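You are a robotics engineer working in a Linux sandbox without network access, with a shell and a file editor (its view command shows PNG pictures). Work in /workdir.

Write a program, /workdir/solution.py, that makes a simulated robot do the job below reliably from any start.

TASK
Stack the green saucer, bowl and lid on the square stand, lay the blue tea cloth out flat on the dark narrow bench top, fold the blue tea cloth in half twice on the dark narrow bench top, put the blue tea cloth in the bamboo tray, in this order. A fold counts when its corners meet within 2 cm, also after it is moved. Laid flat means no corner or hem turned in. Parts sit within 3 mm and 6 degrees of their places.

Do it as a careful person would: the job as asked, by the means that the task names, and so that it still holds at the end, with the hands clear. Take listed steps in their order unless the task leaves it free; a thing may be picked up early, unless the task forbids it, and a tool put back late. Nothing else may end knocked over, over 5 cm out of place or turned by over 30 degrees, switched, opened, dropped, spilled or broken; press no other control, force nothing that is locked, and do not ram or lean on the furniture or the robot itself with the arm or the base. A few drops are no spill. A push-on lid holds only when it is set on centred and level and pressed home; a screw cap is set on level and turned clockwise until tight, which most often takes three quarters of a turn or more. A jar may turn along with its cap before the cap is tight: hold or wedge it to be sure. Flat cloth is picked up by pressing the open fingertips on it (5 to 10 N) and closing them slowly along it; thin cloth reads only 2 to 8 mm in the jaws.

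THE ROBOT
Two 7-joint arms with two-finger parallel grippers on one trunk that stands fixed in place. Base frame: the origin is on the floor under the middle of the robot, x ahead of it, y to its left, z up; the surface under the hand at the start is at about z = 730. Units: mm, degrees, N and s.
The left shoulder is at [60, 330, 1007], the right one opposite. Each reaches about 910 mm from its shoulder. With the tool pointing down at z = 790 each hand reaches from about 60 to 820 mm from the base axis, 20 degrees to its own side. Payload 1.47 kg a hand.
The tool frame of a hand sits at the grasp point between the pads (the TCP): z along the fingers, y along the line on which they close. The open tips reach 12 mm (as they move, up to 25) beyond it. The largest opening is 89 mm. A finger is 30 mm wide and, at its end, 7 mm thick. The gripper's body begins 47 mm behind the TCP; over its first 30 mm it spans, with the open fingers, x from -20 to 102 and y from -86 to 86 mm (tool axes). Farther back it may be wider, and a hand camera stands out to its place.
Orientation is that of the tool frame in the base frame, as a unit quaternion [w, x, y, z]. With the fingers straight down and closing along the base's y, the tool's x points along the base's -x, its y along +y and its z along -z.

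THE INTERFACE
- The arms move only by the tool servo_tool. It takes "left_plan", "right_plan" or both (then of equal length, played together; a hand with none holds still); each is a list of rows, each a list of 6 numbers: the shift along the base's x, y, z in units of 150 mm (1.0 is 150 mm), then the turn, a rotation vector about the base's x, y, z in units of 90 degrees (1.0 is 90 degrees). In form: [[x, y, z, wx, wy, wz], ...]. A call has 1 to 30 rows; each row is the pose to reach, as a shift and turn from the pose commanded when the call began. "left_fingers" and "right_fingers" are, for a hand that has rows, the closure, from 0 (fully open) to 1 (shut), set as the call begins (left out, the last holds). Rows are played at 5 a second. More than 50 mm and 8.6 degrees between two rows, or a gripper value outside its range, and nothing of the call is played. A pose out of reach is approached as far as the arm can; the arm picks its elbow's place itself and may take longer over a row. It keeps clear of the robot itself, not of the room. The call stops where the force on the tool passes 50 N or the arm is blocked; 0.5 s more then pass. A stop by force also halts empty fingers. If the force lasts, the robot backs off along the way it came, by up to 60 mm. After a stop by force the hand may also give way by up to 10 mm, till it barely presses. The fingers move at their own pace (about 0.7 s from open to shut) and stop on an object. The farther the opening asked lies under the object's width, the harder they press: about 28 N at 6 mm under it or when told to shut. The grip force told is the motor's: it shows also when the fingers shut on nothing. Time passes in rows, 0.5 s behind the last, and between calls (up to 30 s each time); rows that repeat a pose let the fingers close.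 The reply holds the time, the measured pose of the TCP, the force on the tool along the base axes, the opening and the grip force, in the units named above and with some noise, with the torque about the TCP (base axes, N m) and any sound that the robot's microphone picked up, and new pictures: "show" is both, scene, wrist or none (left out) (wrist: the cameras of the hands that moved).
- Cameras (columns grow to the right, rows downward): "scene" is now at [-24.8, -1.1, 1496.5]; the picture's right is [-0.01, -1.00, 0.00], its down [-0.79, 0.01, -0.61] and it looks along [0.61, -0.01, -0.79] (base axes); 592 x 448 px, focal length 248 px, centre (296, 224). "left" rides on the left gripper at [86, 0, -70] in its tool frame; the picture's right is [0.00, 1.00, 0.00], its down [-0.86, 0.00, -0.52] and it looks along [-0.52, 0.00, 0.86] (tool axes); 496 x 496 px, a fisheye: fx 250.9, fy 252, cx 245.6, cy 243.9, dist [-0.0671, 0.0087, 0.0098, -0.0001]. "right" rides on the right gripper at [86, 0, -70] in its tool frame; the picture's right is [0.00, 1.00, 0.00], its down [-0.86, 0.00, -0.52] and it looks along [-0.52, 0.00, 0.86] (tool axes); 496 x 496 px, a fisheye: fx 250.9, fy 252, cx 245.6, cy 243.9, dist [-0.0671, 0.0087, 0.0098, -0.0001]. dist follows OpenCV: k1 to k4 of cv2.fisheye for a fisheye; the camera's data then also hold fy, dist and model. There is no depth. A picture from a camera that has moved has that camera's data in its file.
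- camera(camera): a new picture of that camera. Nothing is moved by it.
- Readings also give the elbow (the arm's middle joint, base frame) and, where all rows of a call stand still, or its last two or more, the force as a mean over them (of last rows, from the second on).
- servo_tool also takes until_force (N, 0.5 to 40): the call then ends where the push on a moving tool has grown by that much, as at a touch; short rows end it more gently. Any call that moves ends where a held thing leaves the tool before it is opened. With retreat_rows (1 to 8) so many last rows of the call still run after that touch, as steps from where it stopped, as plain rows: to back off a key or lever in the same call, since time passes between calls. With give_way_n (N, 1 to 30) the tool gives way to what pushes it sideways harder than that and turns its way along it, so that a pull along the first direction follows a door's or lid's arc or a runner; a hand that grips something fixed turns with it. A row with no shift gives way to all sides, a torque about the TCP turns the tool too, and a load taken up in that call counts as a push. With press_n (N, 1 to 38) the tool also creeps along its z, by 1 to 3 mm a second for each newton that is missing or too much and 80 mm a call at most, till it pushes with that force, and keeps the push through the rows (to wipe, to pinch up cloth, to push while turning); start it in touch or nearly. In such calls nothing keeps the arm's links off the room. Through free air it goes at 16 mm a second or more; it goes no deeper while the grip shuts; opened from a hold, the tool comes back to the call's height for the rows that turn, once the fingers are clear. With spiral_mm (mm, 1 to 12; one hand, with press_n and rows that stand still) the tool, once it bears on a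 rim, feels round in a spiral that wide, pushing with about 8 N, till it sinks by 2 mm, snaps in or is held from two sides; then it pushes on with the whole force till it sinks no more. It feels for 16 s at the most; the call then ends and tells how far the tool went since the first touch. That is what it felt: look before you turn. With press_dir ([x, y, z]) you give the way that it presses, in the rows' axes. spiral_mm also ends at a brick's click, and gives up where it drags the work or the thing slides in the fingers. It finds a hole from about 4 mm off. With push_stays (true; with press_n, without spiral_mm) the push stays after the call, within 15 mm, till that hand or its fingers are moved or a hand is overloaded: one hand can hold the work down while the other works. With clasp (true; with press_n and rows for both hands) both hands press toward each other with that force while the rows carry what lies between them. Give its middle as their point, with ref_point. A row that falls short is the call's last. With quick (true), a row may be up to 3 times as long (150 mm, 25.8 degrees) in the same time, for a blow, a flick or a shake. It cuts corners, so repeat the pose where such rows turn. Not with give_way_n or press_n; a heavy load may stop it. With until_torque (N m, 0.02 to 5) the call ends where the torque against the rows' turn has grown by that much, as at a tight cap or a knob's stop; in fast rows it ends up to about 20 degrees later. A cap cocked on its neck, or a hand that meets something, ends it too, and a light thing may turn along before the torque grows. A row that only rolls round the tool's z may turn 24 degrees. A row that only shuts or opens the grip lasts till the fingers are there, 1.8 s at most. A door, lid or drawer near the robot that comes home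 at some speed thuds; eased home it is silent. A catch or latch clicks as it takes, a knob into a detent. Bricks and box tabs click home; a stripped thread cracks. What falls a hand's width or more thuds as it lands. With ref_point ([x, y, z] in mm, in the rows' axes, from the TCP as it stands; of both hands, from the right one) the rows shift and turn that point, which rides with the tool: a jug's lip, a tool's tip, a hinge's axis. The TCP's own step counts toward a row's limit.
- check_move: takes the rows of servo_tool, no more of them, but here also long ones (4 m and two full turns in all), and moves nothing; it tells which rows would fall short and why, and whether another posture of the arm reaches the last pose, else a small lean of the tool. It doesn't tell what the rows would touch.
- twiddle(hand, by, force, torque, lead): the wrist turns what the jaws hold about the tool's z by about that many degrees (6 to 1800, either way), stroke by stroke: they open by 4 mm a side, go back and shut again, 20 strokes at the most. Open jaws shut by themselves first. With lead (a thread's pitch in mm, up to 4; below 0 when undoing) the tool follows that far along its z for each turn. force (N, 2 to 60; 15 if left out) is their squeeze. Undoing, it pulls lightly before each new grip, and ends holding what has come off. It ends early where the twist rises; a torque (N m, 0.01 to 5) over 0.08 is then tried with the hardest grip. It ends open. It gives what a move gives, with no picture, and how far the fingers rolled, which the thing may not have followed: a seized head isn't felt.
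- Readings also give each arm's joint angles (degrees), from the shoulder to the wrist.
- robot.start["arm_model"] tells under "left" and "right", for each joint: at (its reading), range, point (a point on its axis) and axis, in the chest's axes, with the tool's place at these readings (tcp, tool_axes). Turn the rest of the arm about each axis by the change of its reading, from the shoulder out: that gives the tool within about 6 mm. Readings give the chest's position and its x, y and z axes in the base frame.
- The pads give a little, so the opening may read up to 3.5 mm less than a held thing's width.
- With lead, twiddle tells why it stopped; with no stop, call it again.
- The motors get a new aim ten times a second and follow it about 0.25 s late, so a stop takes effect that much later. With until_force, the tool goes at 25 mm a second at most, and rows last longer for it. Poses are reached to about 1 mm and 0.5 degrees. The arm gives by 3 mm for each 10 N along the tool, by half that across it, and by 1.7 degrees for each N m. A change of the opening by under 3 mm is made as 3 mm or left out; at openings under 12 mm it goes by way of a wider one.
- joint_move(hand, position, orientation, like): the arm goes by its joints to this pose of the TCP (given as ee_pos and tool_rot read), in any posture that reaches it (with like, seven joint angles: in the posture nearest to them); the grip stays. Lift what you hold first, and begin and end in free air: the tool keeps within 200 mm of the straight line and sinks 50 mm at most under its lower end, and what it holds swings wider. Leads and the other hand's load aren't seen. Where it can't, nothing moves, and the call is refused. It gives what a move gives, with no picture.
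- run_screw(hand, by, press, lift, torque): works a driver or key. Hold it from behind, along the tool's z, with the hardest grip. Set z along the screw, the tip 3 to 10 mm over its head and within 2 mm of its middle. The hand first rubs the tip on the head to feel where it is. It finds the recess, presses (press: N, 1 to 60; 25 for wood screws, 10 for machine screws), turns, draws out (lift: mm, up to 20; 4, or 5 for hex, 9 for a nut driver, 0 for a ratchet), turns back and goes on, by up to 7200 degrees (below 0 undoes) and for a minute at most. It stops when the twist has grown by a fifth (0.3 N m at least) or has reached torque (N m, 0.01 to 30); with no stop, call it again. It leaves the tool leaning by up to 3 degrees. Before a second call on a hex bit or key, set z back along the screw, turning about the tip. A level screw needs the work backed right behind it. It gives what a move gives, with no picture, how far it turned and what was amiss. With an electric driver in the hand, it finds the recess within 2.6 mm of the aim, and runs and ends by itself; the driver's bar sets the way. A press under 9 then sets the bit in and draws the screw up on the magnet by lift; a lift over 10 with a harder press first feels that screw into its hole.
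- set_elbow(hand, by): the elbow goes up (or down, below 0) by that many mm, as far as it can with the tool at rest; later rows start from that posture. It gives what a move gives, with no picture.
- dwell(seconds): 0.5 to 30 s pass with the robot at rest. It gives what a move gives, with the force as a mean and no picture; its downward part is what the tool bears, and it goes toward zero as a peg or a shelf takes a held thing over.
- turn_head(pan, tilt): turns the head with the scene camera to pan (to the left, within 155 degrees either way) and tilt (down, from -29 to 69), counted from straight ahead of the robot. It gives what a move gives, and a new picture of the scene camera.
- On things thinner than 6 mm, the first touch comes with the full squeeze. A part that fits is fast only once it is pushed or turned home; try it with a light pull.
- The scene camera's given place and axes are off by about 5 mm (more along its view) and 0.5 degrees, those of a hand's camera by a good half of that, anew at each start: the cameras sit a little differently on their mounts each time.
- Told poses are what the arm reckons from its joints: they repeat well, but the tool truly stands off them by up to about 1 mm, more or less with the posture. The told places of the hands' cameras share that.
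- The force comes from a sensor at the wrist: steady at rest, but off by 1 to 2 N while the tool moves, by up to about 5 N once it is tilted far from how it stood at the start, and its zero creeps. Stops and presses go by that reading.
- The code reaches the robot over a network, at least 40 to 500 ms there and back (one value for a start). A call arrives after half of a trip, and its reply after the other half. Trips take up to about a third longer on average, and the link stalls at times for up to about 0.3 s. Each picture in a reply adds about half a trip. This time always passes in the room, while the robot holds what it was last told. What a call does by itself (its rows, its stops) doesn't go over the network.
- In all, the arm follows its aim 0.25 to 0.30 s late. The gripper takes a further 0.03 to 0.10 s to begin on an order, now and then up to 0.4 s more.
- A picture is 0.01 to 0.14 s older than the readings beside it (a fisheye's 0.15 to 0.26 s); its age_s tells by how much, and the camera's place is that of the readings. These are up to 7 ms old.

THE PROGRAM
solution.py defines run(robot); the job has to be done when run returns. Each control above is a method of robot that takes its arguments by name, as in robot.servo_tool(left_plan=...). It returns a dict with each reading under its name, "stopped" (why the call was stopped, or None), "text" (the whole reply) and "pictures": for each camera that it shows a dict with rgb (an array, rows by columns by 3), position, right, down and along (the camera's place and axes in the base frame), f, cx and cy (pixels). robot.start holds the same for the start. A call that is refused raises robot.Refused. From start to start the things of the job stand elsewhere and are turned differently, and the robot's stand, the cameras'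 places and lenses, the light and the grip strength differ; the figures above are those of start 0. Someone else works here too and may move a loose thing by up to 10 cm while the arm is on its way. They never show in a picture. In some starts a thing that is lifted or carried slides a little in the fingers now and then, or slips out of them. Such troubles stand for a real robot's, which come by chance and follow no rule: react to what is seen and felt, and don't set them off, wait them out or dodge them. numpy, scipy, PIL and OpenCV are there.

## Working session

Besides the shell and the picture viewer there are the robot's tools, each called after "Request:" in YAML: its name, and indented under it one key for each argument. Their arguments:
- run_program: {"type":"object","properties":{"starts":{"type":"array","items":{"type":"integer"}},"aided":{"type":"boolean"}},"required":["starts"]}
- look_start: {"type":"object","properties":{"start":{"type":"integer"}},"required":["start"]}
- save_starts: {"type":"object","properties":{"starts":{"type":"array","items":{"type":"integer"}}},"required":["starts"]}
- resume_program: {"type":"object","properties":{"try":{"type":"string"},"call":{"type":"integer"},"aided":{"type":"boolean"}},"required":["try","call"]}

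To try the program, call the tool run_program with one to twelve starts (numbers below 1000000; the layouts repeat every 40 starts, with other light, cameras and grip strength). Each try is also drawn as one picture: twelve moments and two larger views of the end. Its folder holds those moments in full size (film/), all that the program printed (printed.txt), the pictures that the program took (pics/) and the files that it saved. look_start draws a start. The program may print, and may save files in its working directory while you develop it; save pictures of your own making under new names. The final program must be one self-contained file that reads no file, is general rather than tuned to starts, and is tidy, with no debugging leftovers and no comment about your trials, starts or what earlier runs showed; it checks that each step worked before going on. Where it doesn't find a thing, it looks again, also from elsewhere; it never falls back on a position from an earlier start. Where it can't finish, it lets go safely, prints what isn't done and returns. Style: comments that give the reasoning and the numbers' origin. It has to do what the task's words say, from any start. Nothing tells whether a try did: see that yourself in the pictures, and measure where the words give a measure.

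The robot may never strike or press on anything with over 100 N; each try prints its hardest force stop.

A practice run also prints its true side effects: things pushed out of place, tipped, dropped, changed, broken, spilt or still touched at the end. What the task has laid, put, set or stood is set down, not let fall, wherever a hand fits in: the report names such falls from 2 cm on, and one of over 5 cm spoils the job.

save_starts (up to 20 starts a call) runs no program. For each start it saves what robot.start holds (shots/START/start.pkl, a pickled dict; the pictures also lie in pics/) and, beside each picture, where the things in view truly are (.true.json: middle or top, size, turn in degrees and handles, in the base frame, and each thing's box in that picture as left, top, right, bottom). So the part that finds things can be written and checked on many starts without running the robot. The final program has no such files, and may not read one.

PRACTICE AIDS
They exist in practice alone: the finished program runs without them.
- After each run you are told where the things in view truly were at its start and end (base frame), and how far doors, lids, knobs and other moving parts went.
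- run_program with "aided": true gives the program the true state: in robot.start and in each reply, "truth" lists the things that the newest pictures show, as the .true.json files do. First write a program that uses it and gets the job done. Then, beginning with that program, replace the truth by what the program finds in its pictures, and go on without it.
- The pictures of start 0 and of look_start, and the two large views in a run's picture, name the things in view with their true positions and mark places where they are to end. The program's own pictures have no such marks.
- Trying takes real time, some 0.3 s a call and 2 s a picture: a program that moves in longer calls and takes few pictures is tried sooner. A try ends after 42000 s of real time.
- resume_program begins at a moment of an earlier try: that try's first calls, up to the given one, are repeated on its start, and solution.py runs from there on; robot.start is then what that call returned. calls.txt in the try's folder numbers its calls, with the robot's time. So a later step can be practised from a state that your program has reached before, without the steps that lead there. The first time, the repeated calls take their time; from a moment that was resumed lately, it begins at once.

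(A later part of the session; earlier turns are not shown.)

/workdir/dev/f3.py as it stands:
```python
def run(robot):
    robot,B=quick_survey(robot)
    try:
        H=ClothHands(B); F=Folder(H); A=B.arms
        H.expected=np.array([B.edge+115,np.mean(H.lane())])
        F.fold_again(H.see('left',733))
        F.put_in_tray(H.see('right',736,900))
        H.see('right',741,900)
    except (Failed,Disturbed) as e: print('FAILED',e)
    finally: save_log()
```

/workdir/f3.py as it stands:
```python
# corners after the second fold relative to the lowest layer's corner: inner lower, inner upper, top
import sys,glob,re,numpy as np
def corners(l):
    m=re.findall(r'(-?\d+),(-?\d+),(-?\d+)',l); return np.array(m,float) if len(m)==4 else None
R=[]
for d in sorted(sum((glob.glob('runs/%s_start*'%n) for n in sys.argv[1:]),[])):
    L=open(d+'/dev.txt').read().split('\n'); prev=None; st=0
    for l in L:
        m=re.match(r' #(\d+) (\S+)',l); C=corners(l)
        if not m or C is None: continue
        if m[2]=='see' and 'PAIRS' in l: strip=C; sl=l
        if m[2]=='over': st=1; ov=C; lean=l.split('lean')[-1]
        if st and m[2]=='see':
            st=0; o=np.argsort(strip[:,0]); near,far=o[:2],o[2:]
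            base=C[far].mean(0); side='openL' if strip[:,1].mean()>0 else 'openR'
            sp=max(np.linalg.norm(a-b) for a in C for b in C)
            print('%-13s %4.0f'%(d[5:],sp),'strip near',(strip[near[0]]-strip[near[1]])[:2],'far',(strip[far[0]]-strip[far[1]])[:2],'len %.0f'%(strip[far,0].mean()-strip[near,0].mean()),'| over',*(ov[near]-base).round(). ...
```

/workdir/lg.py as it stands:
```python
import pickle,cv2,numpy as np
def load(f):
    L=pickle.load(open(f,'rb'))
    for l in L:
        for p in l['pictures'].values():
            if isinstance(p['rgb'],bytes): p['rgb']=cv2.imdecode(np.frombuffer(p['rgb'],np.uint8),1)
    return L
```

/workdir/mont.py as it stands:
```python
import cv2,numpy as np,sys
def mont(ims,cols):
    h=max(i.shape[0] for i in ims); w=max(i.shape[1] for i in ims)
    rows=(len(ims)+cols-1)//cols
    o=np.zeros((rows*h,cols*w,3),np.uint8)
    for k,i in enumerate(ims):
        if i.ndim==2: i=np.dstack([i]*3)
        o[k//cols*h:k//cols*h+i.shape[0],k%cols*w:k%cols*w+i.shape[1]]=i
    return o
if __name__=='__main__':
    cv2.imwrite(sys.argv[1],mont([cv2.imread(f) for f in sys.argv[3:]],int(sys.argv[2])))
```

Request:
run_program:
  starts: [321,322,323,326,333,335,364,367,368,372,374,395]
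  aided: true

```text
start 321: the program ran to its end; ended at 756 s after 335 calls; force stops 0; side effects: none; picture: runs/086_start321/film.png
truly, at the start (base frame, mm): square brewing stand middle [482.0, 231.0, 737.0], turned -56.0 degrees; green saucer middle [543.0, 388.0, 739.0], turned 115.0 degrees; brewing bowl middle [338.0, 314.0, 753.0], turned 161.0 degrees; brewing bowl lid middle [320.0, 195.0, 743.0], turned -113.0 degrees; blue tea cloth middle [406.0, 14.0, 746.0], its own corners [[394.0, -30.0, 731.0], [380.0, 67.0, 732.0], [483.0, 100.0, 731.0], [424.0, -120.0, 731.0]], 35% lying open; dark narrow bench top top [424.0, -265.0, 730.0], turned -90.0 degrees; cloth tray top [400.0, -255.0, 735.0], turned -90.0 degrees; bamboo tray middle [400.0, -255.0, 739.0], turned -90.0 degrees; upper lantern storey middle [310.0, -455.0, 750.0], turned -90.0 degrees
truly, at the end (base frame, mm): square brewing stand middle [482.0, 231.0, 737.0], turned -56.0 degrees; green saucer middle [482.0, 231.0, 748.0], turned 160.0 degrees; brewing bowl middle [482.0, 232.0, 767.0], turned 161.0 degrees; brewing bowl lid middle [482.0, 231.0, 797.0], turned -113.0 degrees; blue tea cloth middle [402.0, -253.0, 738.0], its own corners [[467.0, -188.0, 737.0], [466.0, -187.0, 737.0], [465.0, -187.0, 736.0], [459.0, -185.0, 749.0]], 27% lying open; dark narrow bench top top [424.0, -265.0, 730.0], turned -90.0 degrees; cloth tray top [400.0, -255.0, 735.0], turned -90.0 degrees; upper lantern storey middle [310.0, -455.0, 750.0], turned -90.0 degrees; large lantern roof middle [435.0, -500.0, 753.0], turned -90.0 degrees; finished pagoda lantern middle [577.0, -530.0, 869.0], turned -90.0 degrees; bamboo tray middle [400.0, -255.0, 739.0],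 turned -90.0 degrees; lantern floor middle [310.0, -555.0, 745.0], turned -90.0 degrees; lotus bud middle [327.0, 712.0, 796.0], turned -90.0 degrees; lantern plinth middle [439.0, -680.0, 748.0], turned -90.0 degrees; frog finial middle [300.0, -670.0, 746.0], turned -90.0 degrees; small pink petal middle [258.0, 731.0, 769.0], turned 0.0 degrees
Spreading the cloth: the fingers did not get down to the cloth; looking again.
Spreading the cloth: the fingers did not get down to the cloth; looking again.
The job is done.

start 322: the program ran to its end; ended at 518 s after 257 calls; force stops 0; side effects: none; picture: runs/086_start322/film.png
truly, at the start (base frame, mm): square brewing stand middle [673.0, 283.0, 737.0], turned 116.0 degrees; green saucer middle [727.0, 458.0, 739.0], turned -75.0 degrees; brewing bowl middle [538.0, 424.0, 753.0], turned -180.0 degrees; brewing bowl lid middle [502.0, 168.0, 743.0], turned -29.0 degrees; blue tea cloth middle [722.0, 45.0, 746.0], its own corners [[710.0, 3.0, 731.0], [692.0, 120.0, 732.0], [833.0, 88.0, 731.0], [754.0, -59.0, 731.0]], 29% lying open; dark narrow bench top top [624.0, -215.0, 730.0], turned -90.0 degrees; cloth tray top [600.0, -205.0, 735.0], turned -90.0 degrees; bamboo tray middle [600.0, -205.0, 739.0], turned -90.0 degrees; upper lantern storey middle [510.0, -405.0, 750.0], turned -90.0 degrees
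truly, at the end (base frame, mm): square brewing stand middle [673.0, 283.0, 737.0], turned 116.0 degrees; green saucer middle [673.0, 284.0, 748.0], turned -144.0 degrees; brewing bowl middle [673.0, 284.0, 767.0], turned -180.0 degrees; brewing bowl lid middle [672.0, 284.0, 797.0], turned -29.0 degrees; blue tea cloth middle [604.0, -206.0, 738.0], its own corners [[674.0, -143.0, 737.0], [669.0, -145.0, 736.0], [668.0, -143.0, 736.0], [668.0, -137.0, 739.0]], 26% lying open; dark narrow bench top top [624.0, -215.0, 730.0], turned -90.0 degrees; cloth tray top [600.0, -205.0, 735.0], turned -90.0 degrees; upper lantern storey middle [510.0, -405.0, 750.0], turned -90.0 degrees; lantern floor middle [510.0, -505.0, 745.0], turned -90.0 degrees; large lantern roof middle [635.0, -450.0, 753.0], turned -90.0 degrees; frog finial middle [500.0, -620.0, 746.0], turned -90.0 degrees; bamboo tray middle [600.0, -205.0, 739.0], turned -90.0 degrees; finished pagoda lantern middle [777.0, -480.0, 869.0], turned -90.0 degrees; lantern plinth middle [639.0, -630.0, 748.0], turned -90.0 degrees; small pink petal middle [388.0, 747.0, 769.0], turned 0.0 degrees; lotus bud middle [527.0, 762.0, 796.0], turned -90.0 degrees
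The job is done.

start 323: the program ran to its end; ended at 580 s after 281 calls; force stops 0; side effects: none; picture: runs/086_start323/film.png
truly, at the start (base frame, mm): square brewing stand middle [500.0, 214.0, 737.0], turned 87.0 degrees; green saucer middle [555.0, 359.0, 739.0], turned -66.0 degrees; brewing bowl middle [322.0, 198.0, 753.0], turned 87.0 degrees; brewing bowl lid middle [343.0, 411.0, 743.0], turned 29.0 degrees; blue tea cloth middle [510.0, 43.0, 748.0], its own corners [[496.0, -15.0, 731.0], [488.0, 99.0, 731.0], [565.0, 134.0, 731.0], [536.0, -85.0, 731.0]], 32% lying open; dark narrow bench top top [424.0, -265.0, 730.0], turned -90.0 degrees; cloth tray top [400.0, -255.0, 735.0], turned -90.0 degrees; bamboo tray middle [400.0, -255.0, 739.0], turned -90.0 degrees; upper lantern storey middle [310.0, -455.0, 750.0], turned -90.0 degrees; large lantern roof middle [435.0, -500.0, 753.0], turned -90.0 degrees; finished pagoda lantern middle [578.0, -530.0, 869.0], turned -90.0 degrees; lotus bud middle [327.0, 713.0, 796.0], turned -90.0 degrees
truly, at the end (base frame, mm): square brewing stand middle [500.0, 214.0, 737.0], turned 87.0 degrees; green saucer middle [500.0, 213.0, 748.0], turned -12.0 degrees; brewing bowl middle [500.0, 214.0, 767.0], turned 87.0 degrees; brewing bowl lid middle [499.0, 214.0, 797.0], turned 29.0 degrees; blue tea cloth middle [401.0, -252.0, 738.0], its own corners [[470.0, -185.0, 737.0], [464.0, -189.0, 736.0], [461.0, -187.0, 736.0], [460.0, -179.0, 737.0]], 27% lying open; dark narrow bench top top [424.0, -265.0, 730.0], turned -90.0 degrees; cloth tray top [400.0, -255.0, 735.0], turned -90.0 degrees; upper lantern storey middle [310.0, -455.0, 750.0], turned -90.0 degrees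; large lantern roof middle [435.0, -500.0, 753.0], turned -90.0 degrees; finished pagoda lantern middle [578.0, -530.0, 869.0], turned -90.0 degrees; bamboo tray middle [400.0, -255.0, 739.0], turned -90.0 degrees; lantern floor middle [310.0, -555.0, 745.0], turned -90.0 degrees; lotus bud middle [327.0, 713.0, 796.0], turned -90.0 degrees; lantern plinth middle [440.0, -680.0, 748.0], turned -90.0 degrees; frog finial middle [300.0, -670.0, 746.0], turned -90.0 degrees; small pink petal middle [258.0, 731.0, 769.0], turned 0.0 degrees
The job is done.

start 326: the program ran to its end; ended at 929 s after 422 calls; force stops 0; side effects: none; picture: runs/086_start326/film.png
truly, at the start (base frame, mm): square brewing stand middle [621.0, 270.0, 737.0], turned 74.0 degrees; green saucer middle [609.0, 428.0, 739.0], turned 171.0 degrees; brewing bowl middle [466.0, 370.0, 753.0], turned -72.0 degrees; brewing bowl lid middle [477.0, 158.0, 743.0], turned -143.0 degrees; blue tea cloth middle [649.0, 62.0, 751.0], its own corners [[614.0, 22.0, 731.0], [609.0, 139.0, 731.0], [636.0, 106.0, 773.0], [679.0, -36.0, 731.0]], 25% lying open; dark narrow bench top top [624.0, -265.0, 730.0], turned -90.0 degrees; cloth tray top [600.0, -255.0, 735.0], turned -90.0 degrees; bamboo tray middle [600.0, -255.0, 739.0], turned -90.0 degrees; upper lantern storey middle [510.0, -455.0, 750.0], turned -90.0 degrees
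truly, at the end (base frame, mm): square brewing stand middle [621.0, 270.0, 737.0], turned 74.0 degrees; green saucer middle [620.0, 270.0, 748.0], turned 166.0 degrees; brewing bowl middle [619.0, 270.0, 767.0], turned -72.0 degrees; brewing bowl lid middle [619.0, 271.0, 797.0], turned -143.0 degrees; blue tea cloth middle [604.0, -258.0, 738.0], its own corners [[666.0, -187.0, 746.0], [672.0, -192.0, 736.0], [669.0, -196.0, 736.0], [667.0, -195.0, 736.0]], 27% lying open; dark narrow bench top top [624.0, -265.0, 730.0], turned -90.0 degrees; cloth tray top [600.0, -255.0, 735.0], turned -90.0 degrees; upper lantern storey middle [510.0, -455.0, 750.0], turned -90.0 degrees; lantern floor middle [510.0, -555.0, 745.0], turned -90.0 degrees; bamboo tray middle [600.0, -255.0, 739.0], turned -90.0 degrees; large lantern roof middle [635.0, -500.0, 753.0], turned -90.0 degrees; small pink petal middle [388.0, 697.0, 769.0], turned 0.0 degrees; lotus bud middle [527.0, 712.0, 796.0], turned -90.0 degrees; frog finial middle [500.0, -670.0, 746.0], turned -90.0 degrees; small pink petal middle [458.0, 731.0, 769.0], turned 0.0 degrees; finished pagoda lantern middle [777.0, -530.0, 869.0], turned -90.0 degrees
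The job is done.

start 333: the program ran to its end; ended at 570 s after 285 calls; force stops 0; side effects: none; picture: runs/086_start333/film.png
truly, at the start (base frame, mm): square brewing stand middle [632.0, 311.0, 737.0], turned -100.0 degrees; green saucer middle [603.0, 483.0, 739.0], turned 120.0 degrees; brewing bowl middle [442.0, 470.0, 753.0], turned -38.0 degrees; brewing bowl lid middle [484.0, 253.0, 743.0], turned 69.0 degrees; blue tea cloth middle [723.0, 98.0, 748.0], its own corners [[703.0, 48.0, 736.0], [690.0, 166.0, 732.0], [806.0, 177.0, 731.0], [748.0, -9.0, 731.0]], 31% lying open; dark narrow bench top top [624.0, -165.0, 730.0], turned -90.0 degrees; cloth tray top [600.0, -155.0, 735.0], turned -90.0 degrees; small pink petal middle [388.0, 797.0, 769.0], turned 0.0 degrees; bamboo tray middle [600.0, -155.0, 739.0], turned -90.0 degrees; small pink petal middle [388.0, 865.0, 769.0], turned 0.0 degrees; lotus bud middle [527.0, 812.0, 796.0], turned -90.0 degrees; small pink petal middle [458.0, 831.0, 769.0], turned 0.0 degrees; upper lantern storey middle [510.0, -355.0, 750.0], turned -90.0 degrees; small pink petal middle [388.0, 933.0, 769.0], turned 0.0 degrees; small pink petal middle [458.0, 899.0, 769.0], turned 0.0 degrees; petal rack middle [453.0, 865.0, 740.0], turned -90.0 degrees
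truly, at the end (base frame, mm): square brewing stand middle [632.0, 311.0, 737.0], turned -100.0 degrees; green saucer middle [631.0, 313.0, 748.0], turned 116.0 degrees; brewing bowl middle [631.0, 312.0, 767.0], turned -37.0 degrees; brewing bowl lid middle [631.0, 312.0, 797.0], turned 73.0 degrees; blue tea cloth middle [603.0, -159.0, 738.0], its own corners [[672.0, -93.0, 738.0], [669.0, -100.0, 737.0], [670.0, -100.0, 736.0], [664.0, -88.0, 739.0]], 27% lying open; dark narrow bench top top [624.0, -165.0, 730.0], turned -90.0 degrees; cloth tray top [600.0, -155.0, 735.0], turned -90.0 degrees; upper lantern storey middle [510.0, -355.0, 750.0], turned -90.0 degrees; lantern floor middle [510.0, -455.0, 745.0], turned -90.0 degrees; frog finial middle [500.0, -570.0, 746.0], turned -90.0 degrees; large lantern roof middle [635.0, -400.0, 753.0], turned -90.0 degrees; bamboo tray middle [600.0, -155.0, 739.0], turned -90.0 degrees; lantern plinth middle [639.0, -580.0, 748.0], turned -90.0 degrees; finished pagoda lantern middle [777.0, -430.0, 869.0], turned -90.0 degrees; red candle middle [510.0, -690.0, 742.0], turned -90.0 degrees
The job is done.

start 335: the program ran to its end; ended at 1056 s after 458 calls; force stops 0; side effects: none; picture: runs/086_start335/film.png
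truly, at the start (base frame, mm): square brewing stand middle [668.0, 264.0, 737.0], turned 115.0 degrees; green saucer middle [585.0, 410.0, 739.0], turned 95.0 degrees; brewing bowl middle [476.0, 384.0, 753.0], turned -146.0 degrees; brewing bowl lid middle [521.0, 192.0, 743.0], turned -59.0 degrees; blue tea cloth middle [637.0, 70.0, 746.0], its own corners [[643.0, 26.0, 731.0], [615.0, 132.0, 731.0], [674.0, 167.0, 731.0], [681.0, -58.0, 731.0]], 32% lying open; dark narrow bench top top [624.0, -265.0, 730.0], turned -90.0 degrees; cloth tray top [600.0, -255.0, 735.0], turned -90.0 degrees; bamboo tray middle [600.0, -255.0, 739.0], turned -90.0 degrees; upper lantern storey middle [510.0, -455.0, 750.0], turned -90.0 degrees
truly, at the end (base frame, mm): square brewing stand middle [668.0, 264.0, 737.0], turned 115.0 degrees; green saucer middle [667.0, 263.0, 748.0], turned 38.0 degrees; brewing bowl middle [667.0, 262.0, 767.0], turned -142.0 degrees; brewing bowl lid middle [668.0, 262.0, 797.0], turned -58.0 degrees; blue tea cloth middle [603.0, -257.0, 738.0], its own corners [[668.0, -192.0, 736.0], [660.0, -187.0, 739.0], [667.0, -189.0, 739.0], [671.0, -191.0, 737.0]], 26% lying open; dark narrow bench top top [624.0, -265.0, 730.0], turned -90.0 degrees; cloth tray top [600.0, -255.0, 735.0], turned -90.0 degrees; upper lantern storey middle [510.0, -455.0, 750.0], turned -90.0 degrees; lantern floor middle [510.0, -555.0, 745.0], turned -90.0 degrees; bamboo tray middle [600.0, -255.0, 739.0], turned -90.0 degrees; large lantern roof middle [635.0, -500.0, 753.0], turned -90.0 degrees; small pink petal middle [388.0, 697.0, 769.0], turned 0.0 degrees; lotus bud middle [527.0, 713.0, 796.0], turned -90.0 degrees; frog finial middle [500.0,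 -670.0, 746.0], turned -90.0 degrees; small pink petal middle [458.0, 731.0, 769.0], turned 0.0 degrees; finished pagoda lantern middle [778.0, -530.0, 869.0], turned -90.0 degrees
Spreading the cloth: the fingers caught nothing; looking again.
Spreading the cloth: the fingers caught nothing; looking again.
Spreading the cloth: the fingers caught nothing; looking again.
The job is done.

start 364: the program ran to its end; ended at 540 s after 266 calls; force stops 0; side effects: none; picture: runs/086_start364/film.png
truly, at the start (base frame, mm): square brewing stand middle [576.0, 270.0, 737.0], turned 6.0 degrees; green saucer middle [664.0, 407.0, 739.0], turned 100.0 degrees; brewing bowl middle [414.0, 398.0, 753.0], turned -10.0 degrees; brewing bowl lid middle [348.0, 291.0, 743.0], turned 38.0 degrees; blue tea cloth middle [550.0, 13.0, 746.0], its own corners [[522.0, -42.0, 731.0], [506.0, 76.0, 732.0], [651.0, 80.0, 731.0], [545.0, -110.0, 731.0]], 32% lying open; dark narrow bench top top [524.0, -265.0, 730.0], turned -90.0 degrees; cloth tray top [500.0, -255.0, 735.0], turned -90.0 degrees; bamboo tray middle [500.0, -255.0, 739.0], turned -90.0 degrees; upper lantern storey middle [410.0, -455.0, 750.0], turned -90.0 degrees
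truly, at the end (base frame, mm): square brewing stand middle [576.0, 270.0, 737.0], turned 6.0 degrees; green saucer middle [577.0, 270.0, 748.0], turned -164.0 degrees; brewing bowl middle [577.0, 269.0, 767.0], turned -11.0 degrees; brewing bowl lid middle [577.0, 269.0, 797.0], turned 37.0 degrees; blue tea cloth middle [506.0, -255.0, 738.0], its own corners [[575.0, -192.0, 737.0], [569.0, -194.0, 736.0], [565.0, -188.0, 747.0], [572.0, -194.0, 745.0]], 27% lying open; dark narrow bench top top [524.0, -265.0, 730.0], turned -90.0 degrees; cloth tray top [500.0, -255.0, 735.0], turned -90.0 degrees; upper lantern storey middle [410.0, -455.0, 750.0], turned -90.0 degrees; lantern floor middle [410.0, -555.0, 745.0], turned -90.0 degrees; bamboo tray middle [500.0, -255.0, 739.0], turned -90.0 degrees; large lantern roof middle [535.0, -500.0, 753.0], turned -90.0 degrees; finished pagoda lantern middle [678.0, -530.0, 869.0], turned -90.0 degrees; lotus bud middle [427.0, 713.0, 796.0], turned -90.0 degrees; frog finial middle [400.0, -670.0, 746.0], turned -90.0 degrees; small pink petal middle [288.0, 697.0, 769.0], turned 0.0 degrees; lantern plinth middle [540.0, -680.0, 748.0], turned -90.0 degrees
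The job is done.

start 367: the program ran to its end; ended at 568 s after 294 calls; force stops 0; side effects: none; picture: runs/086_start367/film.png
truly, at the start (base frame, mm): square brewing stand middle [561.0, 273.0, 737.0], turned 167.0 degrees; green saucer middle [544.0, 406.0, 739.0], turned 86.0 degrees; brewing bowl middle [437.0, 424.0, 753.0], turned 61.0 degrees; brewing bowl lid middle [374.0, 246.0, 743.0], turned 68.0 degrees; blue tea cloth middle [604.0, 49.0, 749.0], its own corners [[589.0, 2.0, 731.0], [595.0, 115.0, 731.0], [607.0, 71.0, 773.0], [619.0, -70.0, 731.0]], 24% lying open; dark narrow bench top top [524.0, -265.0, 730.0], turned -90.0 degrees; cloth tray top [500.0, -255.0, 735.0], turned -90.0 degrees; bamboo tray middle [500.0, -255.0, 739.0], turned -90.0 degrees; upper lantern storey middle [410.0, -455.0, 750.0], turned -90.0 degrees; large lantern roof middle [535.0, -500.0, 753.0], turned -90.0 degrees
truly, at the end (base frame, mm): square brewing stand middle [561.0, 273.0, 737.0], turned 167.0 degrees; green saucer middle [561.0, 273.0, 748.0], turned 46.0 degrees; brewing bowl middle [562.0, 274.0, 767.0], turned 62.0 degrees; brewing bowl lid middle [562.0, 275.0, 797.0], turned 73.0 degrees; blue tea cloth middle [502.0, -258.0, 738.0], its own corners [[564.0, -185.0, 738.0], [566.0, -192.0, 738.0], [570.0, -199.0, 736.0], [566.0, -198.0, 736.0]], 27% lying open; dark narrow bench top top [524.0, -265.0, 730.0], turned -90.0 degrees; cloth tray top [500.0, -255.0, 735.0], turned -90.0 degrees; upper lantern storey middle [410.0, -455.0, 750.0], turned -90.0 degrees; bamboo tray middle [500.0, -255.0, 739.0], turned -90.0 degrees; lantern floor middle [410.0, -555.0, 745.0], turned -90.0 degrees; large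 lantern roof middle [535.0, -500.0, 753.0], turned -90.0 degrees; finished pagoda lantern middle [678.0, -530.0, 869.0], turned -90.0 degrees; lotus bud middle [427.0, 713.0, 796.0], turned -90.0 degrees; frog finial middle [400.0, -670.0, 746.0], turned -90.0 degrees; small pink petal middle [288.0, 697.0, 769.0], turned 0.0 degrees; lantern plinth middle [540.0, -680.0, 748.0], turned -90.0 degrees
The folds are not neat; laying the cloth flat again.
Stopping: the cloth was not found.
Not done: lay the cloth flat; fold the cloth twice; put the cloth in the tray.

start 368: the program ran to its end; ended at 636 s after 309 calls; force stops 0; side effects: none; picture: runs/086_start368/film.png
truly, at the start (base frame, mm): square brewing stand middle [477.0, 238.0, 737.0], turned 65.0 degrees; green saucer middle [620.0, 374.0, 739.0], turned 11.0 degrees; brewing bowl middle [379.0, 415.0, 753.0], turned -63.0 degrees; brewing bowl lid middle [335.0, 225.0, 743.0], turned -44.0 degrees; blue tea cloth middle [535.0, -15.0, 750.0], its own corners [[518.0, -64.0, 735.0], [502.0, 53.0, 732.0], [539.0, 30.0, 781.0], [559.0, -119.0, 731.0]], 24% lying open; dark narrow bench top top [524.0, -265.0, 730.0], turned -90.0 degrees; cloth tray top [500.0, -255.0, 735.0], turned -90.0 degrees; bamboo tray middle [500.0, -255.0, 739.0], turned -90.0 degrees
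truly, at the end (base frame, mm): square brewing stand middle [477.0, 238.0, 737.0], turned 65.0 degrees; green saucer middle [476.0, 239.0, 748.0], turned 11.0 degrees; brewing bowl middle [476.0, 239.0, 767.0], turned -63.0 degrees; brewing bowl lid middle [475.0, 239.0, 797.0], turned -44.0 degrees; blue tea cloth middle [501.0, -259.0, 738.0], its own corners [[564.0, -188.0, 741.0], [568.0, -196.0, 743.0], [567.0, -198.0, 736.0], [563.0, -195.0, 736.0]], 27% lying open; dark narrow bench top top [524.0, -265.0, 730.0], turned -90.0 degrees; cloth tray top [500.0, -255.0, 735.0], turned -90.0 degrees; upper lantern storey middle [410.0, -455.0, 750.0], turned -90.0 degrees; bamboo tray middle [500.0, -255.0, 739.0], turned -90.0 degrees; lantern floor middle [410.0, -555.0, 745.0], turned -90.0 degrees; large lantern roof middle [535.0, -500.0, 753.0], turned -90.0 degrees; finished pagoda lantern middle [677.0, -530.0, 869.0], turned -90.0 degrees; lotus bud middle [427.0, 712.0, 796.0], turned -90.0 degrees; frog finial middle [400.0, -670.0, 746.0], turned -90.0 degrees; small pink petal middle [288.0, 697.0, 769.0], turned 0.0 degrees; lantern plinth middle [539.0, -680.0, 748.0], turned -90.0 degrees
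The job is done.

start 372: the program ran to its end; ended at 512 s after 264 calls; force stops 0; side effects: none; picture: runs/086_start372/film.png
truly, at the start (base frame, mm): square brewing stand middle [628.0, 218.0, 737.0], turned 102.0 degrees; green saucer middle [614.0, 388.0, 739.0], turned 115.0 degrees; brewing bowl middle [482.0, 377.0, 753.0], turned 146.0 degrees; brewing bowl lid middle [466.0, 239.0, 743.0], turned 166.0 degrees; blue tea cloth middle [634.0, 11.0, 747.0], its own corners [[591.0, -41.0, 731.0], [603.0, 75.0, 731.0], [698.0, -14.0, 760.0], [655.0, -121.0, 731.0]], 31% lying open; dark narrow bench top top [624.0, -265.0, 730.0], turned -90.0 degrees; cloth tray top [600.0, -255.0, 735.0], turned -90.0 degrees; bamboo tray middle [600.0, -255.0, 739.0], turned -90.0 degrees; upper lantern storey middle [510.0, -455.0, 750.0], turned -90.0 degrees
truly, at the end (base frame, mm): square brewing stand middle [628.0, 218.0, 737.0], turned 102.0 degrees; green saucer middle [628.0, 218.0, 748.0], turned 70.0 degrees; brewing bowl middle [628.0, 217.0, 767.0], turned 146.0 degrees; brewing bowl lid middle [628.0, 216.0, 797.0], turned 166.0 degrees; blue tea cloth middle [603.0, -260.0, 738.0], its own corners [[669.0, -192.0, 737.0], [665.0, -196.0, 737.0], [666.0, -195.0, 736.0], [663.0, -188.0, 738.0]], 27% lying open; dark narrow bench top top [624.0, -265.0, 730.0], turned -90.0 degrees; cloth tray top [600.0, -255.0, 735.0], turned -90.0 degrees; upper lantern storey middle [510.0, -455.0, 750.0], turned -90.0 degrees; lantern floor middle [510.0, -555.0, 745.0], turned -90.0 degrees; bamboo tray middle [600.0, -255.0, 739.0], turned -90.0 degrees; large lantern roof middle [635.0, -500.0, 753.0], turned -90.0 degrees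; small pink petal middle [388.0, 697.0, 769.0], turned 0.0 degrees; lotus bud middle [527.0, 713.0, 796.0], turned -90.0 degrees; frog finial middle [500.0, -670.0, 746.0], turned -90.0 degrees; small pink petal middle [458.0, 731.0, 769.0], turned 0.0 degrees; finished pagoda lantern middle [778.0, -530.0, 869.0], turned -90.0 degrees
The job is done.

start 374: the program ran to its end; ended at 555 s after 288 calls; force stops 0; side effects: none; picture: runs/086_start374/film.png
truly, at the start (base frame, mm): square brewing stand middle [450.0, 235.0, 737.0], turned 70.0 degrees; green saucer middle [540.0, 384.0, 739.0], turned -53.0 degrees; brewing bowl middle [341.0, 385.0, 753.0], turned 80.0 degrees; brewing bowl lid middle [280.0, 249.0, 743.0], turned 8.0 degrees; blue tea cloth middle [492.0, 17.0, 746.0], its own corners [[465.0, -48.0, 731.0], [453.0, 80.0, 732.0], [569.0, 110.0, 737.0], [497.0, -109.0, 731.0]], 34% lying open; dark narrow bench top top [424.0, -265.0, 730.0], turned -90.0 degrees; cloth tray top [400.0, -255.0, 735.0], turned -90.0 degrees; bamboo tray middle [400.0, -255.0, 739.0], turned -90.0 degrees
truly, at the end (base frame, mm): square brewing stand middle [450.0, 235.0, 737.0], turned 70.0 degrees; green saucer middle [450.0, 234.0, 748.0], turned -13.0 degrees; brewing bowl middle [450.0, 234.0, 767.0], turned 80.0 degrees; brewing bowl lid middle [450.0, 235.0, 797.0], turned 8.0 degrees; blue tea cloth middle [399.0, -245.0, 738.0], its own corners [[465.0, -178.0, 737.0], [463.0, -181.0, 736.0], [463.0, -179.0, 736.0], [460.0, -178.0, 743.0]], 27% lying open; dark narrow bench top top [424.0, -265.0, 730.0], turned -90.0 degrees; cloth tray top [400.0, -255.0, 735.0], turned -90.0 degrees; upper lantern storey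 middle [310.0, -455.0, 750.0], turned -90.0 degrees; large lantern roof middle [435.0, -500.0, 753.0], turned -90.0 degrees; finished pagoda lantern middle [578.0, -530.0, 869.0], turned -90.0 degrees; bamboo tray middle [400.0, -255.0, 739.0], turned -90.0 degrees; lantern floor middle [310.0, -555.0, 745.0], turned -90.0 degrees; lotus bud middle [327.0, 713.0, 796.0], turned -90.0 degrees; lantern plinth middle [440.0, -680.0, 748.0], turned -90.0 degrees; frog finial middle [300.0, -670.0, 746.0], turned -90.0 degrees; small pink petal middle [258.0, 731.0, 769.0], turned 0.0 degrees
The job is done.

start 395: the program ran to its end; ended at 650 s after 318 calls; force stops 0; side effects: none; picture: runs/086_start395/film.png
truly, at the start (base frame, mm): square brewing stand middle [365.0, 161.0, 737.0], turned 158.0 degrees; green saucer middle [505.0, 396.0, 739.0], turned -130.0 degrees; brewing bowl middle [338.0, 474.0, 753.0], turned 42.0 degrees; brewing bowl lid middle [362.0, 310.0, 743.0], turned 84.0 degrees; blue tea cloth middle [571.0, 39.0, 747.0], its own corners [[573.0, -5.0, 731.0], [548.0, 92.0, 731.0], [624.0, 138.0, 731.0], [610.0, -94.0, 731.0]], 35% lying open; dark narrow bench top top [474.0, -215.0, 730.0], turned -90.0 degrees; cloth tray top [450.0, -205.0, 735.0], turned -90.0 degrees; bamboo tray middle [450.0, -205.0, 739.0], turned -90.0 degrees; upper lantern storey middle [360.0, -405.0, 750.0], turned -90.0 degrees; large lantern roof middle [485.0, -450.0, 753.0], turned -90.0 degrees; finished pagoda lantern middle [628.0, -480.0, 869.0], turned -90.0 degrees
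truly, at the end (base frame, mm): square brewing stand middle [360.0, 163.0, 737.0], turned 157.0 degrees; green saucer middle [360.0, 163.0, 748.0], turned -128.0 degrees; brewing bowl middle [359.0, 163.0, 767.0], turned 38.0 degrees; brewing bowl lid middle [360.0, 163.0, 797.0], turned 83.0 degrees; blue tea cloth middle [454.0, -208.0, 738.0], its own corners [[524.0, -144.0, 736.0], [514.0, -144.0, 736.0], [515.0, -137.0, 737.0], [520.0, -142.0, 738.0]], 26% lying open; dark narrow bench top top [474.0, -215.0, 730.0], turned -90.0 degrees; cloth tray top [450.0, -205.0, 735.0], turned -90.0 degrees; upper lantern storey middle [360.0, -405.0, 750.0], turned -90.0 degrees; large lantern roof middle [485.0, -450.0, 753.0], turned -90.0 degrees; lantern floor middle [360.0, -505.0, 745.0], turned -90.0 degrees; finished pagoda lantern middle [628.0, -480.0, 869.0], turned -90.0 degrees; bamboo tray middle [450.0, -205.0, 739.0], turned -90.0 degrees; frog finial middle [350.0, -620.0, 746.0], turned -90.0 degrees; lantern plinth middle [490.0, -630.0, 748.0], turned -90.0 degrees; lotus bud middle [377.0, 763.0, 796.0], turned -90.0 degrees; red candle middle [360.0, -740.0, 742.0], turned -90.0 degrees
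The job is done.
```

```bash
cd /workdir; python3 sm.py 086; python3 f3.py 086 | cut -c1-200; python3 fe.py 086 | cut -c1-150; tail -12 runs/086_start367/dev.txt | cut -c1-200; grep -B4 -A2 'press' runs/086_start321/dev.txt | cut -c1-220; grep -B3 'caught' runs/086_start335/dev.txt runs/085_start291/dev.txt runs/085_start240/dev.txt -h | cut -c1-170
```

```text
086:321 #74 e199 w308 .35 fetch .35 pull .50 LAY .96 <the fingers did not get d> .96 1. <the fingers did not get d> .98 .98 h4 P3/4 P4/5 P4/5 NOWAY g2.3 S10 S10 S11 NOWAY g2.3 S14 END#335  0.0/0 1.0/0 0.0/0 real 1308 | The job is done.
086:322 #84 e400 w312 .29 fetch .31 pull .56 LAY .97 1. h6 P2/3 P3/4 g1.9 S5 S5 S5 g2.3 S8 END#257  1.0/0 1.0/0 1.4/0 real 930 | The job is done.
086:323 #74 e198 w310 .32 fetch .35 pull .51 LAY .96 .99 h13 P2/13 P2/12 P2/12 NOWAY g2.0 S6 S6 S7 NOWAY g2.4 S11 END#281  1.0/0 0.0/0 1.0/0 real 1002 | The job is done.
086:326 #76 e398 w357 .25 fetch .32 pull .45 LAY .58 fetch .61 fetch .58 pull .63 LAY .77 LAY .76 LAY .73 fetch .65 LAY .75 LAY .94 .98 h9 P3/4 P4/5 P4/5 g2.0 S28 S29 S29 g2.3 S13 END#422  1.0/0 2.0/0 2.2/0 real 2003 | The job is done.
086:333 #95 e398 w299 .31 fetch .35 pull .59 LAY .89 fetch .95 1. h7 P2/3 P3/4 P3/3 g2.4 S5 S7 S6 g2.8 S13 END#285  2.2/0 1.4/0 1.4/0 real 1028 | The job is done.
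086:335 #92 e400 w344 .32 fetch .34 pull .39 LAY .67 LAY <the fingers caught nothin> .67 LAY <the fingers caught nothin> .68 pull .79 LAY .86 .83 fetch .90 .93 .93 fetch .94 LAY <the fingers caught nothin> .93 LAY .98 .99 .99 h6 P2/4 P3/4 P2/4 g2.0 S9 S8 S9 g2.3 S11 END#458  1.4/0 2.2/0 2.0/0 real 1891 | The job is done.
086:364 #76 e298 w363 .32 fetch .33 pull .49 LAY .84 LAY .98 h6 P2/4 P4/5 g2.1 S10 S10 S11 g2.3 S14 END#266  1.0/0 1.4/0 1.4/0 real 1014 | The job is done.
086:367 #82 e297 w362 .24 fetch .28 pull .39 LAY .74 LAY .98 h5 P3/5 P5/6 P5/5 g2.1 S8 S8 S7 g2.5 S15 <SPOILT> END#294  0.0/0 1.4/0 2.2/0 real 1077 | Not done: lay the cloth flat; fold the c
086:368 #82 e299 w319 .24 fetch .29 pull .44 LAY .72 LAY .96 .99 h8 P3/4 P3/4 P4/4 g1.9 S11 S10 S11 g2.3 S11 END#309  1.4/0 1.4/0 2.2/0 real 1172 | The job is done.
086:372 #74 e400 w307 .31 fetch .30 pull .48 LAY .97 .98 h6 P3/8 P5/8 P5/8 g1.9 S4 S5 S4 g2.5 S8 END#264  0.0/0 1.0/0 2.0/0 real 921 | The job is done.
086:374 #74 e197 w318 .34 fetch .36 pull .51 LAY .94 .97 .99 h6 P1/2 P1/3 P1/3 NOWAY g2.0 S3 S3 S3 NOWAY g2.4 S8 END#288  1.0/0 1.0/0 0.0/0 real 969 | The job is done.
086:395 #82 e249 w194 pushed [ 4. -1.] 68 .35 fetch .35 pull .40 LAY .88 LAY .95 .98 .97 h5 P4/7 P3/11 P4/5 g2.0 S16 S17 S16 g2.4 S11 pushed [-4.  2.] 67 END#318  0.0/0 1.0/0 0.0/0 real 1213 | The job is done.
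086_start321    11 strip near [-4.  1.] far [-3. -2.] len 272 | over [-18   0  27] [-16  -2  27] | end [ 2  0 10] [ 2  0 10]  [-10.   -0.3]  d 267 272 w 142 139 dent 4.4
086_start322     5 strip near [-3. -2.] far [-1. -1.] len 273 | over [-20   2  28] [-16   4  26] | end [-4  0  2] [-2  2  2]  [-7.6  1.7]  d 266 260 w 142 141 dent 2.9
086_start323     6 strip near [-5. -5.] far [-1.  0.] len 273 | over [-26   5  28] [-16   7  22] | end [-4  2  4] [-2  5  2]  [-10.   -0.4]  d 267 274 w 142 140 dent 2.4
086_start326    28 strip near [-3. -2.] far [0. 1.] len 272 | over [-50  10  23] [-28   0  26] | end [-16   6  21] [-4  2  7]  [-8.3  0.6]  d 263 270 w 139 139 dent 4.0
086_start333     5 strip near [-3.  0.] far [-3. -1.] len 262 | over [-10   6  19] [-10   8  18] | end [-3  2  3] [-3  4  2]  [-4.1  4.1]  d 271 261 w 143 140 dent 5.4
086_start335     9 strip near [-2.  1.] far [-4.  0.] len 274 | over [-32   2  34] [-12   2  31] | end [0 1 5] [8 2 2]  [-8.6  0.4]  d 261 271 w 143 139 dent 4.2
086_start364    11 strip near [-1. -4.] far [-2.  3.] len 266 | over [-12   1  31] [-22   3  33] | end [ 4 -1  5] [-2  3 10]  [-10.   -0.5]  d 263 269 w 141 139 dent 5.3
086_start367     8 strip near [-5.  1.] far [-4.  1.] len 272 | over [-29   2  34] [-27   2  36] | end [-5  2  4] [-1  2  2]  [-10.   -0.4]  d 264 268 w 140 139 dent 10.8
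086_start368    11 strip near [-3.  1.] far [-3.  2.] len 273 | over [-34   1  32] [-32   0  36] | end [-8  1  8] [0 1 4]  [-10.   -0.3]  d 264 269 w 139 139 dent 4.3
086_start372     4 strip near [-8.  0.] far [-1. -2.] len 270 | over [-22   4  30] [-20   2  24] | end [0 2 2] [-2  2  2]  [-10.   -0.2]  d 262 265 w 141 141 dent 2.5
086_start374     3 strip near [-2. -2.] far [ 0. -1.] len 276 | over [-28   1  30] [-14   3  24] | end [0 0 2] [-2  1  2]  [-10.   -0.4]  d 267 273 w 142 140 dent 3.5
086_start395    16 strip near [-5.  0.] far [-4. -1.] len 272 | over [-14   6  36] [-38   2  32] | end [4 0 6] [-11   0  10]  [-10.    0.1]  d 266 267 w 140 141 dent 4.2
086_start321 217 x L  +0  -3 R  +2  -2 gaps  2.3 2.3  | flat  d 281 279 w 279 278 dent 5.9 D 386 384 | strip  d 142 142 w 281 277 dent 5.7
086_start322 159 x L  +1  -2 R  +0  +0 gaps  1.9 1.9  | flat  d 279 282 w 279 278 dent 4.9 D 388 388 | strip  d 142 143 w 279 278 dent 3.9
086_start323 161 x L  +5  -6 R  +0  -1 gaps  2.0 2.0  | flat  d 279 279 w 279 276 dent 3.4 D 388 383 | strip  d 142 141 w 281 275 dent 3.8
086_start326 316 y L  +1  -3 R  +1  +0 gaps  2.0 2.0  | flat  d 280 275 w 279 280 dent 5.8 D 380 379 | strip  d 140 141 w 280 278 dent 6.9
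086_start333 179 x L  +0  -2 R  +0  -3 gaps  2.4 2.0  | flat  d 281 280 w 280 280 dent 4.7 D 390 387 | strip  d 143 141 w 282 279 dent 5.3
086_start335 352 x L  -1  -2 R  +0  -4 gaps  2.0 2.3  | flat  d 278 282 w 279 276 dent 5.3 D 390 386 | strip  d 144 142 w 283 277 dent 5.9
086_start364 166 y L  -3  +2 R  +2  +1 gaps  2.1 2.1  | flat  d 279 278 w 278 279 dent 7.1 D 384 379 | strip  d 141 141 w 280 277 dent 7.5
086_start367 177 y L  -1  -3 R  +2  +4 gaps  2.5 2.1  | flat  d 280 276 w 272 275 dent 4.6 D 383 383 | strip  d 142 141 w 281 275 dent 9.8
086_start368 200 y L  -1  -3 R  +2  +3 gaps  1.9 2.3  | flat  d 280 279 w 281 278 dent 6.2 D 385 386 | strip  d 141 140 w 283 276 dent 8.6
086_start372 158 x L  -1  -8 R  +0  -1 gaps  1.9 2.5  | flat  d 280 279 w 272 275 dent 6.2 D 383 384 | strip  d 141 141 w 280 272 dent 6.7
086_start374 170 x L  +1  -2 R  -1  +0 gaps  2.4 2.4  | flat  d 280 281 w 279 274 dent 4.3 D 389 389 | strip  d 142 141 w 282 277 dent 5.1
086_start395 203 y L  -1  +7 R  -1  +4 gaps  2.0 2.4  | flat  d 274 279 w 281 278 dent 4.1 D 392 384 | strip  d 140 142 w 287 276 dent 5.9
   over 18.7 yaw 0.4
 #253 up19    gap 27.2 86.1 | 420,84,1 419,80,2 418,82,3 418,78,5 top28 op0.25 SPREAD 7.5 lean 28 clear 8.0
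 #259 shut    gap 27.2 2.5 | 421,85,1 420,81,2 419,82,3 418,78,5 top33 op0.24 SPREAD 8.6 
 #260 pinched gap 27.2 2.5 | 421,85,1 419,81,2 418,82,3 417,78,6 top44 op0.24 SPREAD 9.5 
 #261 hang    gap 27.2 2.5 | 363,72,42 376,74,46 380,76,50 389,73,52 top188 op0.08 SPREAD 27.9 
 #262 edge    gap 27.2 2.5 | 245,128,49 255,125,52 262,123,55 266,120,55 top192 op0.07 SPREAD 23.3 
 #265 in      gap 27.2 2.5 | 564,-184,8 566,-192,8 570,-199,6 566,-198,6 top41 op0.25 SPREAD 16.3 
 #270 see     gap 27.2 23.6 | 564,-185,8 566,-192,8 570,-199,6 566,-198,6 top27 op0.27 SPREAD 15.4 | d 144 141 w 141 152 dent 9.2
   out of tray -9
  !! SPOILT
   check [ 0.8  1.8 54. ] 0.75
 #294 END     gap 40.5 39.5 | 564,-185,8 566,-192,8 570,-199,6 566,-198,6 top27 op0.27 SPREAD 15.4 stack 0.0/0 1.4/0 2.2/0 real 1077
 #107 taut    gap 2.1 1.7 | 338,-125,43 353,118,80 356,127,228 353,-138,231 top280 op0.11 
   x 3 lean 10
 #125 opened  gap 48.3 48.1 | 178,-137,-98 207,116,-81 381,123,1 374,-131,1 top16 op0.64 L 255 192 254 220 D 344 309 
 #131 see     gap 48.1 47.7 | 220,-141,1 233,128,1 503,124,1 496,-134,1 top15 op0.96 L 269 270 258 276 D 388 371 | d 277 281 w 277 262 dent 10.1
   press [([0.2, 0.2, 1.8], array([251.1, 110. , 730.9,  89.8,  -0.2,   0. ])), ([-0.5, -0.7, 3.5], array([ 470.6, -111.8,  730.6, -270. ,    0.1,   -0.1]))]
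  !! the fingers did not get down to the cloth
 #150 see     gap 39.9 39.9 | 223,-143,1 230,128,1 500,130,1 490,-137,1 top8 op0.96 L 271 270 267 267 D 389 371 | d 278 279 w 275 270 dent 7.0
 #163 see     gap 0.0 0.0 | 223,-142,1 223,133,1 499,132,1 495,-143,1 top6 op1.00 L 275 276 275 272 D 389 388 | d 281 281 w 279 278 dent 5.6
   press [([-1.2, 0.6, 5.2], array([475.9, 109. , 731. ,  90.1,   0.3,   0.2])), ([-0.3, 0.0, 1.8], array([ 245.9, -117.1,  730.4, -269.6,   -0.3,   -0. ]))]
  !! the fingers did not get down to the cloth
 #182 see     gap 39.9 39.9 | 228,-141,1 219,131,1 489,130,1 491,-142,1 top9 op0.98 L 272 270 272 263 D 376 385 | d 279 278 w 277 277 dent 7.0
   awkward 8
  take [654. -57. 185.   2.  -1.] [ 439.  -40. -174.   11.    1.]
 #147 pinched gap 0.0 2.3 | 412,-59,1 466,87,22 679,137,5 670,-119,1 top24 op0.66 L 157 219 256 265 D 331 291 
  !! the fingers caught nothing
--
   awkward 10
  take [651. -60. 184.   2.  -1.] [ 438.  -35. -186.   16.   -2.]
 #163 pinched gap 0.8 2.0 | 415,-40,1 463,85,23 687,125,9 663,-125,1 top23 op0.67 
  !! the fingers caught nothing
--
   awkward 7
  take [672. -70. 181.   8.  -1.] [ 447.  -75. -184.   11.   -1.]
 #271 pinched gap 0.0 2.3 | 691,-135,1 430,-97,19 406,129,1 681,138,1 top19 op0.92 L 264 228 275 273 D 388 344 
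  !! the fingers caught nothing
--
   awkward 11
  take [442.  78. 182.  11.   0.] [ 673.   84. -177.    9.    3.]
 #120 pinched gap 1.6 0.0 | 422,-69,1 420,109,9 680,155,1 692,-78,1 top13 op0.83 L 178 264 233 270 D 342 330 
  !! the fingers caught nothing
--
   awkward 15
  take [439.  73. 187.  16.   2.] [ 668.   90. -176.    9.    3.]
 #136 pinched gap 1.9 0.0 | 427,-70,1 414,98,2 677,161,1 697,-78,1 top12 op0.82 L 169 270 240 270 D 340 333 
  !! the fingers caught nothing
--
   awkward 0
  take [639.  79. 192.   0.  -0.] [ 444.  -16. -165.    0.    0.]
 #299 pinched gap 0.0 2.7 | 692,76,25 505,15,1 372,-10,-40 441,13,1 top27 op0.31 
  !! the fingers caught nothing
--
   awkward 0
  take [636.  79. 191.   0.  -0.] [ 438.  -23. -149.    0.    0.]
 #316 pinched gap 0.0 3.2 | 695,75,22 506,13,1 367,-13,-38 442,6,0 top26 op0.33 
  !! the fingers caught nothing
```

```bash
cd /workdir && sed -n '268,296p' runs/086_start367/calls.txt | cut -c1-150; python3 - <<'E'
import lg,cv2,numpy as np
from mont import mont
L=[l for l in lg.load('runs/086_start367/log.pkl') if l['n']>=270]
ims=[]
for l in L[:8]:
    k,p=next(iter(l['pictures'].items())); im=np.ascontiguousarray(p['rgb'][...,::-1]); cv2.putText(im,'%d %s'%(l['n'],k),(4,20),0,.7,(0,255,255),2); ims.append(cv2.resize(im,(372,372))); print(l['n'],k,np.round(p['position']))
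cv2.imwrite('v/a.png',mont(ims,4))
E
cat src/c_find.py | sed -n 1,75p; grep -n -A8 'def push' src/a_core.py
```

```text
268 527.3 s servo_tool
269 531.1 s servo_tool
270 531.1 s camera
271 536.0 s servo_tool
272 538.0 s servo_tool
273 538.1 s camera
274 540.2 s servo_tool
275 541.0 s joint_move
276 541.1 s camera
277 543.4 s servo_tool
278 543.5 s camera
279 545.7 s servo_tool
280 545.8 s camera
281 548.7 s servo_tool
282 548.8 s camera
283 551.0 s servo_tool
284 551.1 s camera
285 555.4 s servo_tool
286 555.5 s camera
287 557.1 s servo_tool
288 558.5 s servo_tool
289 561.4 s servo_tool
290 561.5 s camera
291 564.5 s servo_tool
292 564.6 s camera
293 567.0 s servo_tool
294 567.9 s joint_move
270 right [ 498. -308. 1035.]
273 right [ 498. -200. 1034.]
276 left [ 399.  294. 1066.]
278 left [ 504.  226. 1035.]
280 left [ 503.  366. 1035.]
282 left [ 504.   86. 1035.]
284 left [ 503.  -54. 1035.]
286 left [ 504.  506. 1035.]


# ---------------------------------------------------------------- finding the rigid things

class Part(NamedTuple):
    """A round part. Heights count from its foot."""
    name: str
    rings: tuple        # (radius, height) of the circles that show from above, the widest first
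    height: float
    red: tuple          # range of its glaze's ln(R/G); the bench has about +0.2
    grip_height: float  # of the TCP: the pads on the rim or the knob, the fingertips off the seat
    grip_width: float
    seat: float         # of its foot above the bench, once it is stacked
    lip: float          # seen aslant in the fingers, its thick lip makes it look this much too far away

    @property
    def radius(self):
        return self.rings[0][0]

    @property
    def outline(self):
        return joined(*(circle(*ring) for ring in self.rings))


PARTS = (Part("green saucer", ((40.2, 18.5), (34.3, 18.5), (18.2, 10)), 19, (-0.7, -0.33), 23.5, 80, 9, 0.9),
         Part("bowl", ((36.2, 47), (27.3, 39.5)), 47, (-0.32, -0.08), 40, 72, 14, 1.8),
         Part("lid", ((30.2, 2), (9, 24.5)), 26, (-0.55, -0.2), 42, 18, 54, 0.4))
STAND_WIDTH, STAND_HEIGHT, RECESS_RADIUS = 120.0, 14.0, 24.0
TRAY_WIDTH, TRAY_INSIDE, TRAY_HEIGHT = 190.0, 180.0, 18.0


class Square(NamedTuple):
    """Where the stand or the tray is: the middle of its foot, and its yaw."""
    place: np.ndarray
    yaw: float


def stand_outline(yaw):
    return joined(square(STAND_WIDTH, yaw, STAND_HEIGHT), circle(RECESS_RADIUS, STAND_HEIGHT))


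def tray_outline(yaw):
    """Both edges of the rim: either one alone would be mistaken for the other."""
    return joined(square(TRAY_WIDTH, yaw, TRAY_HEIGHT), square(TRAY_INSIDE, yaw, TRAY_HEIGHT))


def find_wall(view):
    """The x at which the bench's brown ends at the grey wall, or None."""
    xs = np.arange(50.0, 1200.0)
    points = np.stack(np.meshgrid(xs, view.place[1] + np.arange(-80, 81, 4), [BENCH_Z], indexing="ij"), -1)
    brown = np.cumsum((view.sample(view.warm, points) > 0.15).mean(axis=(1, 2)))
    ends = np.arange(int(BENCH_DEPTH), len(xs) - 30)
    before = (brown[ends] - brown[ends - int(BENCH_DEPTH)]) / BENCH_DEPTH
    behind = (brown[ends + 30] - brown[ends]) / 30
    best = np.argmax(before - behind)
    return xs[ends[best]] if before[best] - behind[best] > 0.45 else None


def find_edge(view, near):
    """The x of the bench's front edge, seen from above the bench wherever nothing lies across it; else `near`."""
    xs = near + np.arange(-25, 25, 0.5)
    points = at_height(np.stack(np.meshgrid(xs, view.place[1] + np.arange(-150, 151, 3), indexing="ij"), -1), BENCH_Z)
    warm = view.sample(view.warm, points)
    bare = view.sees(points).all(0) & (warm[-16:].min(0) > 0.15) & (np.abs(warm[:16]).max(0) < 0.15)
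    if bare.sum() < 10:
        return near
    profile = warm[:, bare].mean(1)
    return xs[np.argmax(profile > (profile[:16].mean() + profile[-16:].mean()) / 2)]


def bench_points(view, wall, z, step):
    """A grid at height z under the camera, and which of its points are over the bench and in view."""
    points = at_height(grid((wall - BENCH_DEPTH / 2, view.place[1]), 320, step), z)
    return points, view.sees(points) & (np.abs(points[..., 0] - wall + BENCH_DEPTH / 2) < BENCH_DEPTH / 2)

136:    def push(self, hand):
137-        """Upward force on the tool."""
138-        return self.readings[hand + "_contact_force"][2]
139-
140-    def axes(self, hand):
141-        w, x, y, z = self.readings[hand + "_tool_rot"]
142-        return Rotation.from_quat([x, y, z, w]).as_matrix()
143-
144-    def measured(self, hand):
```

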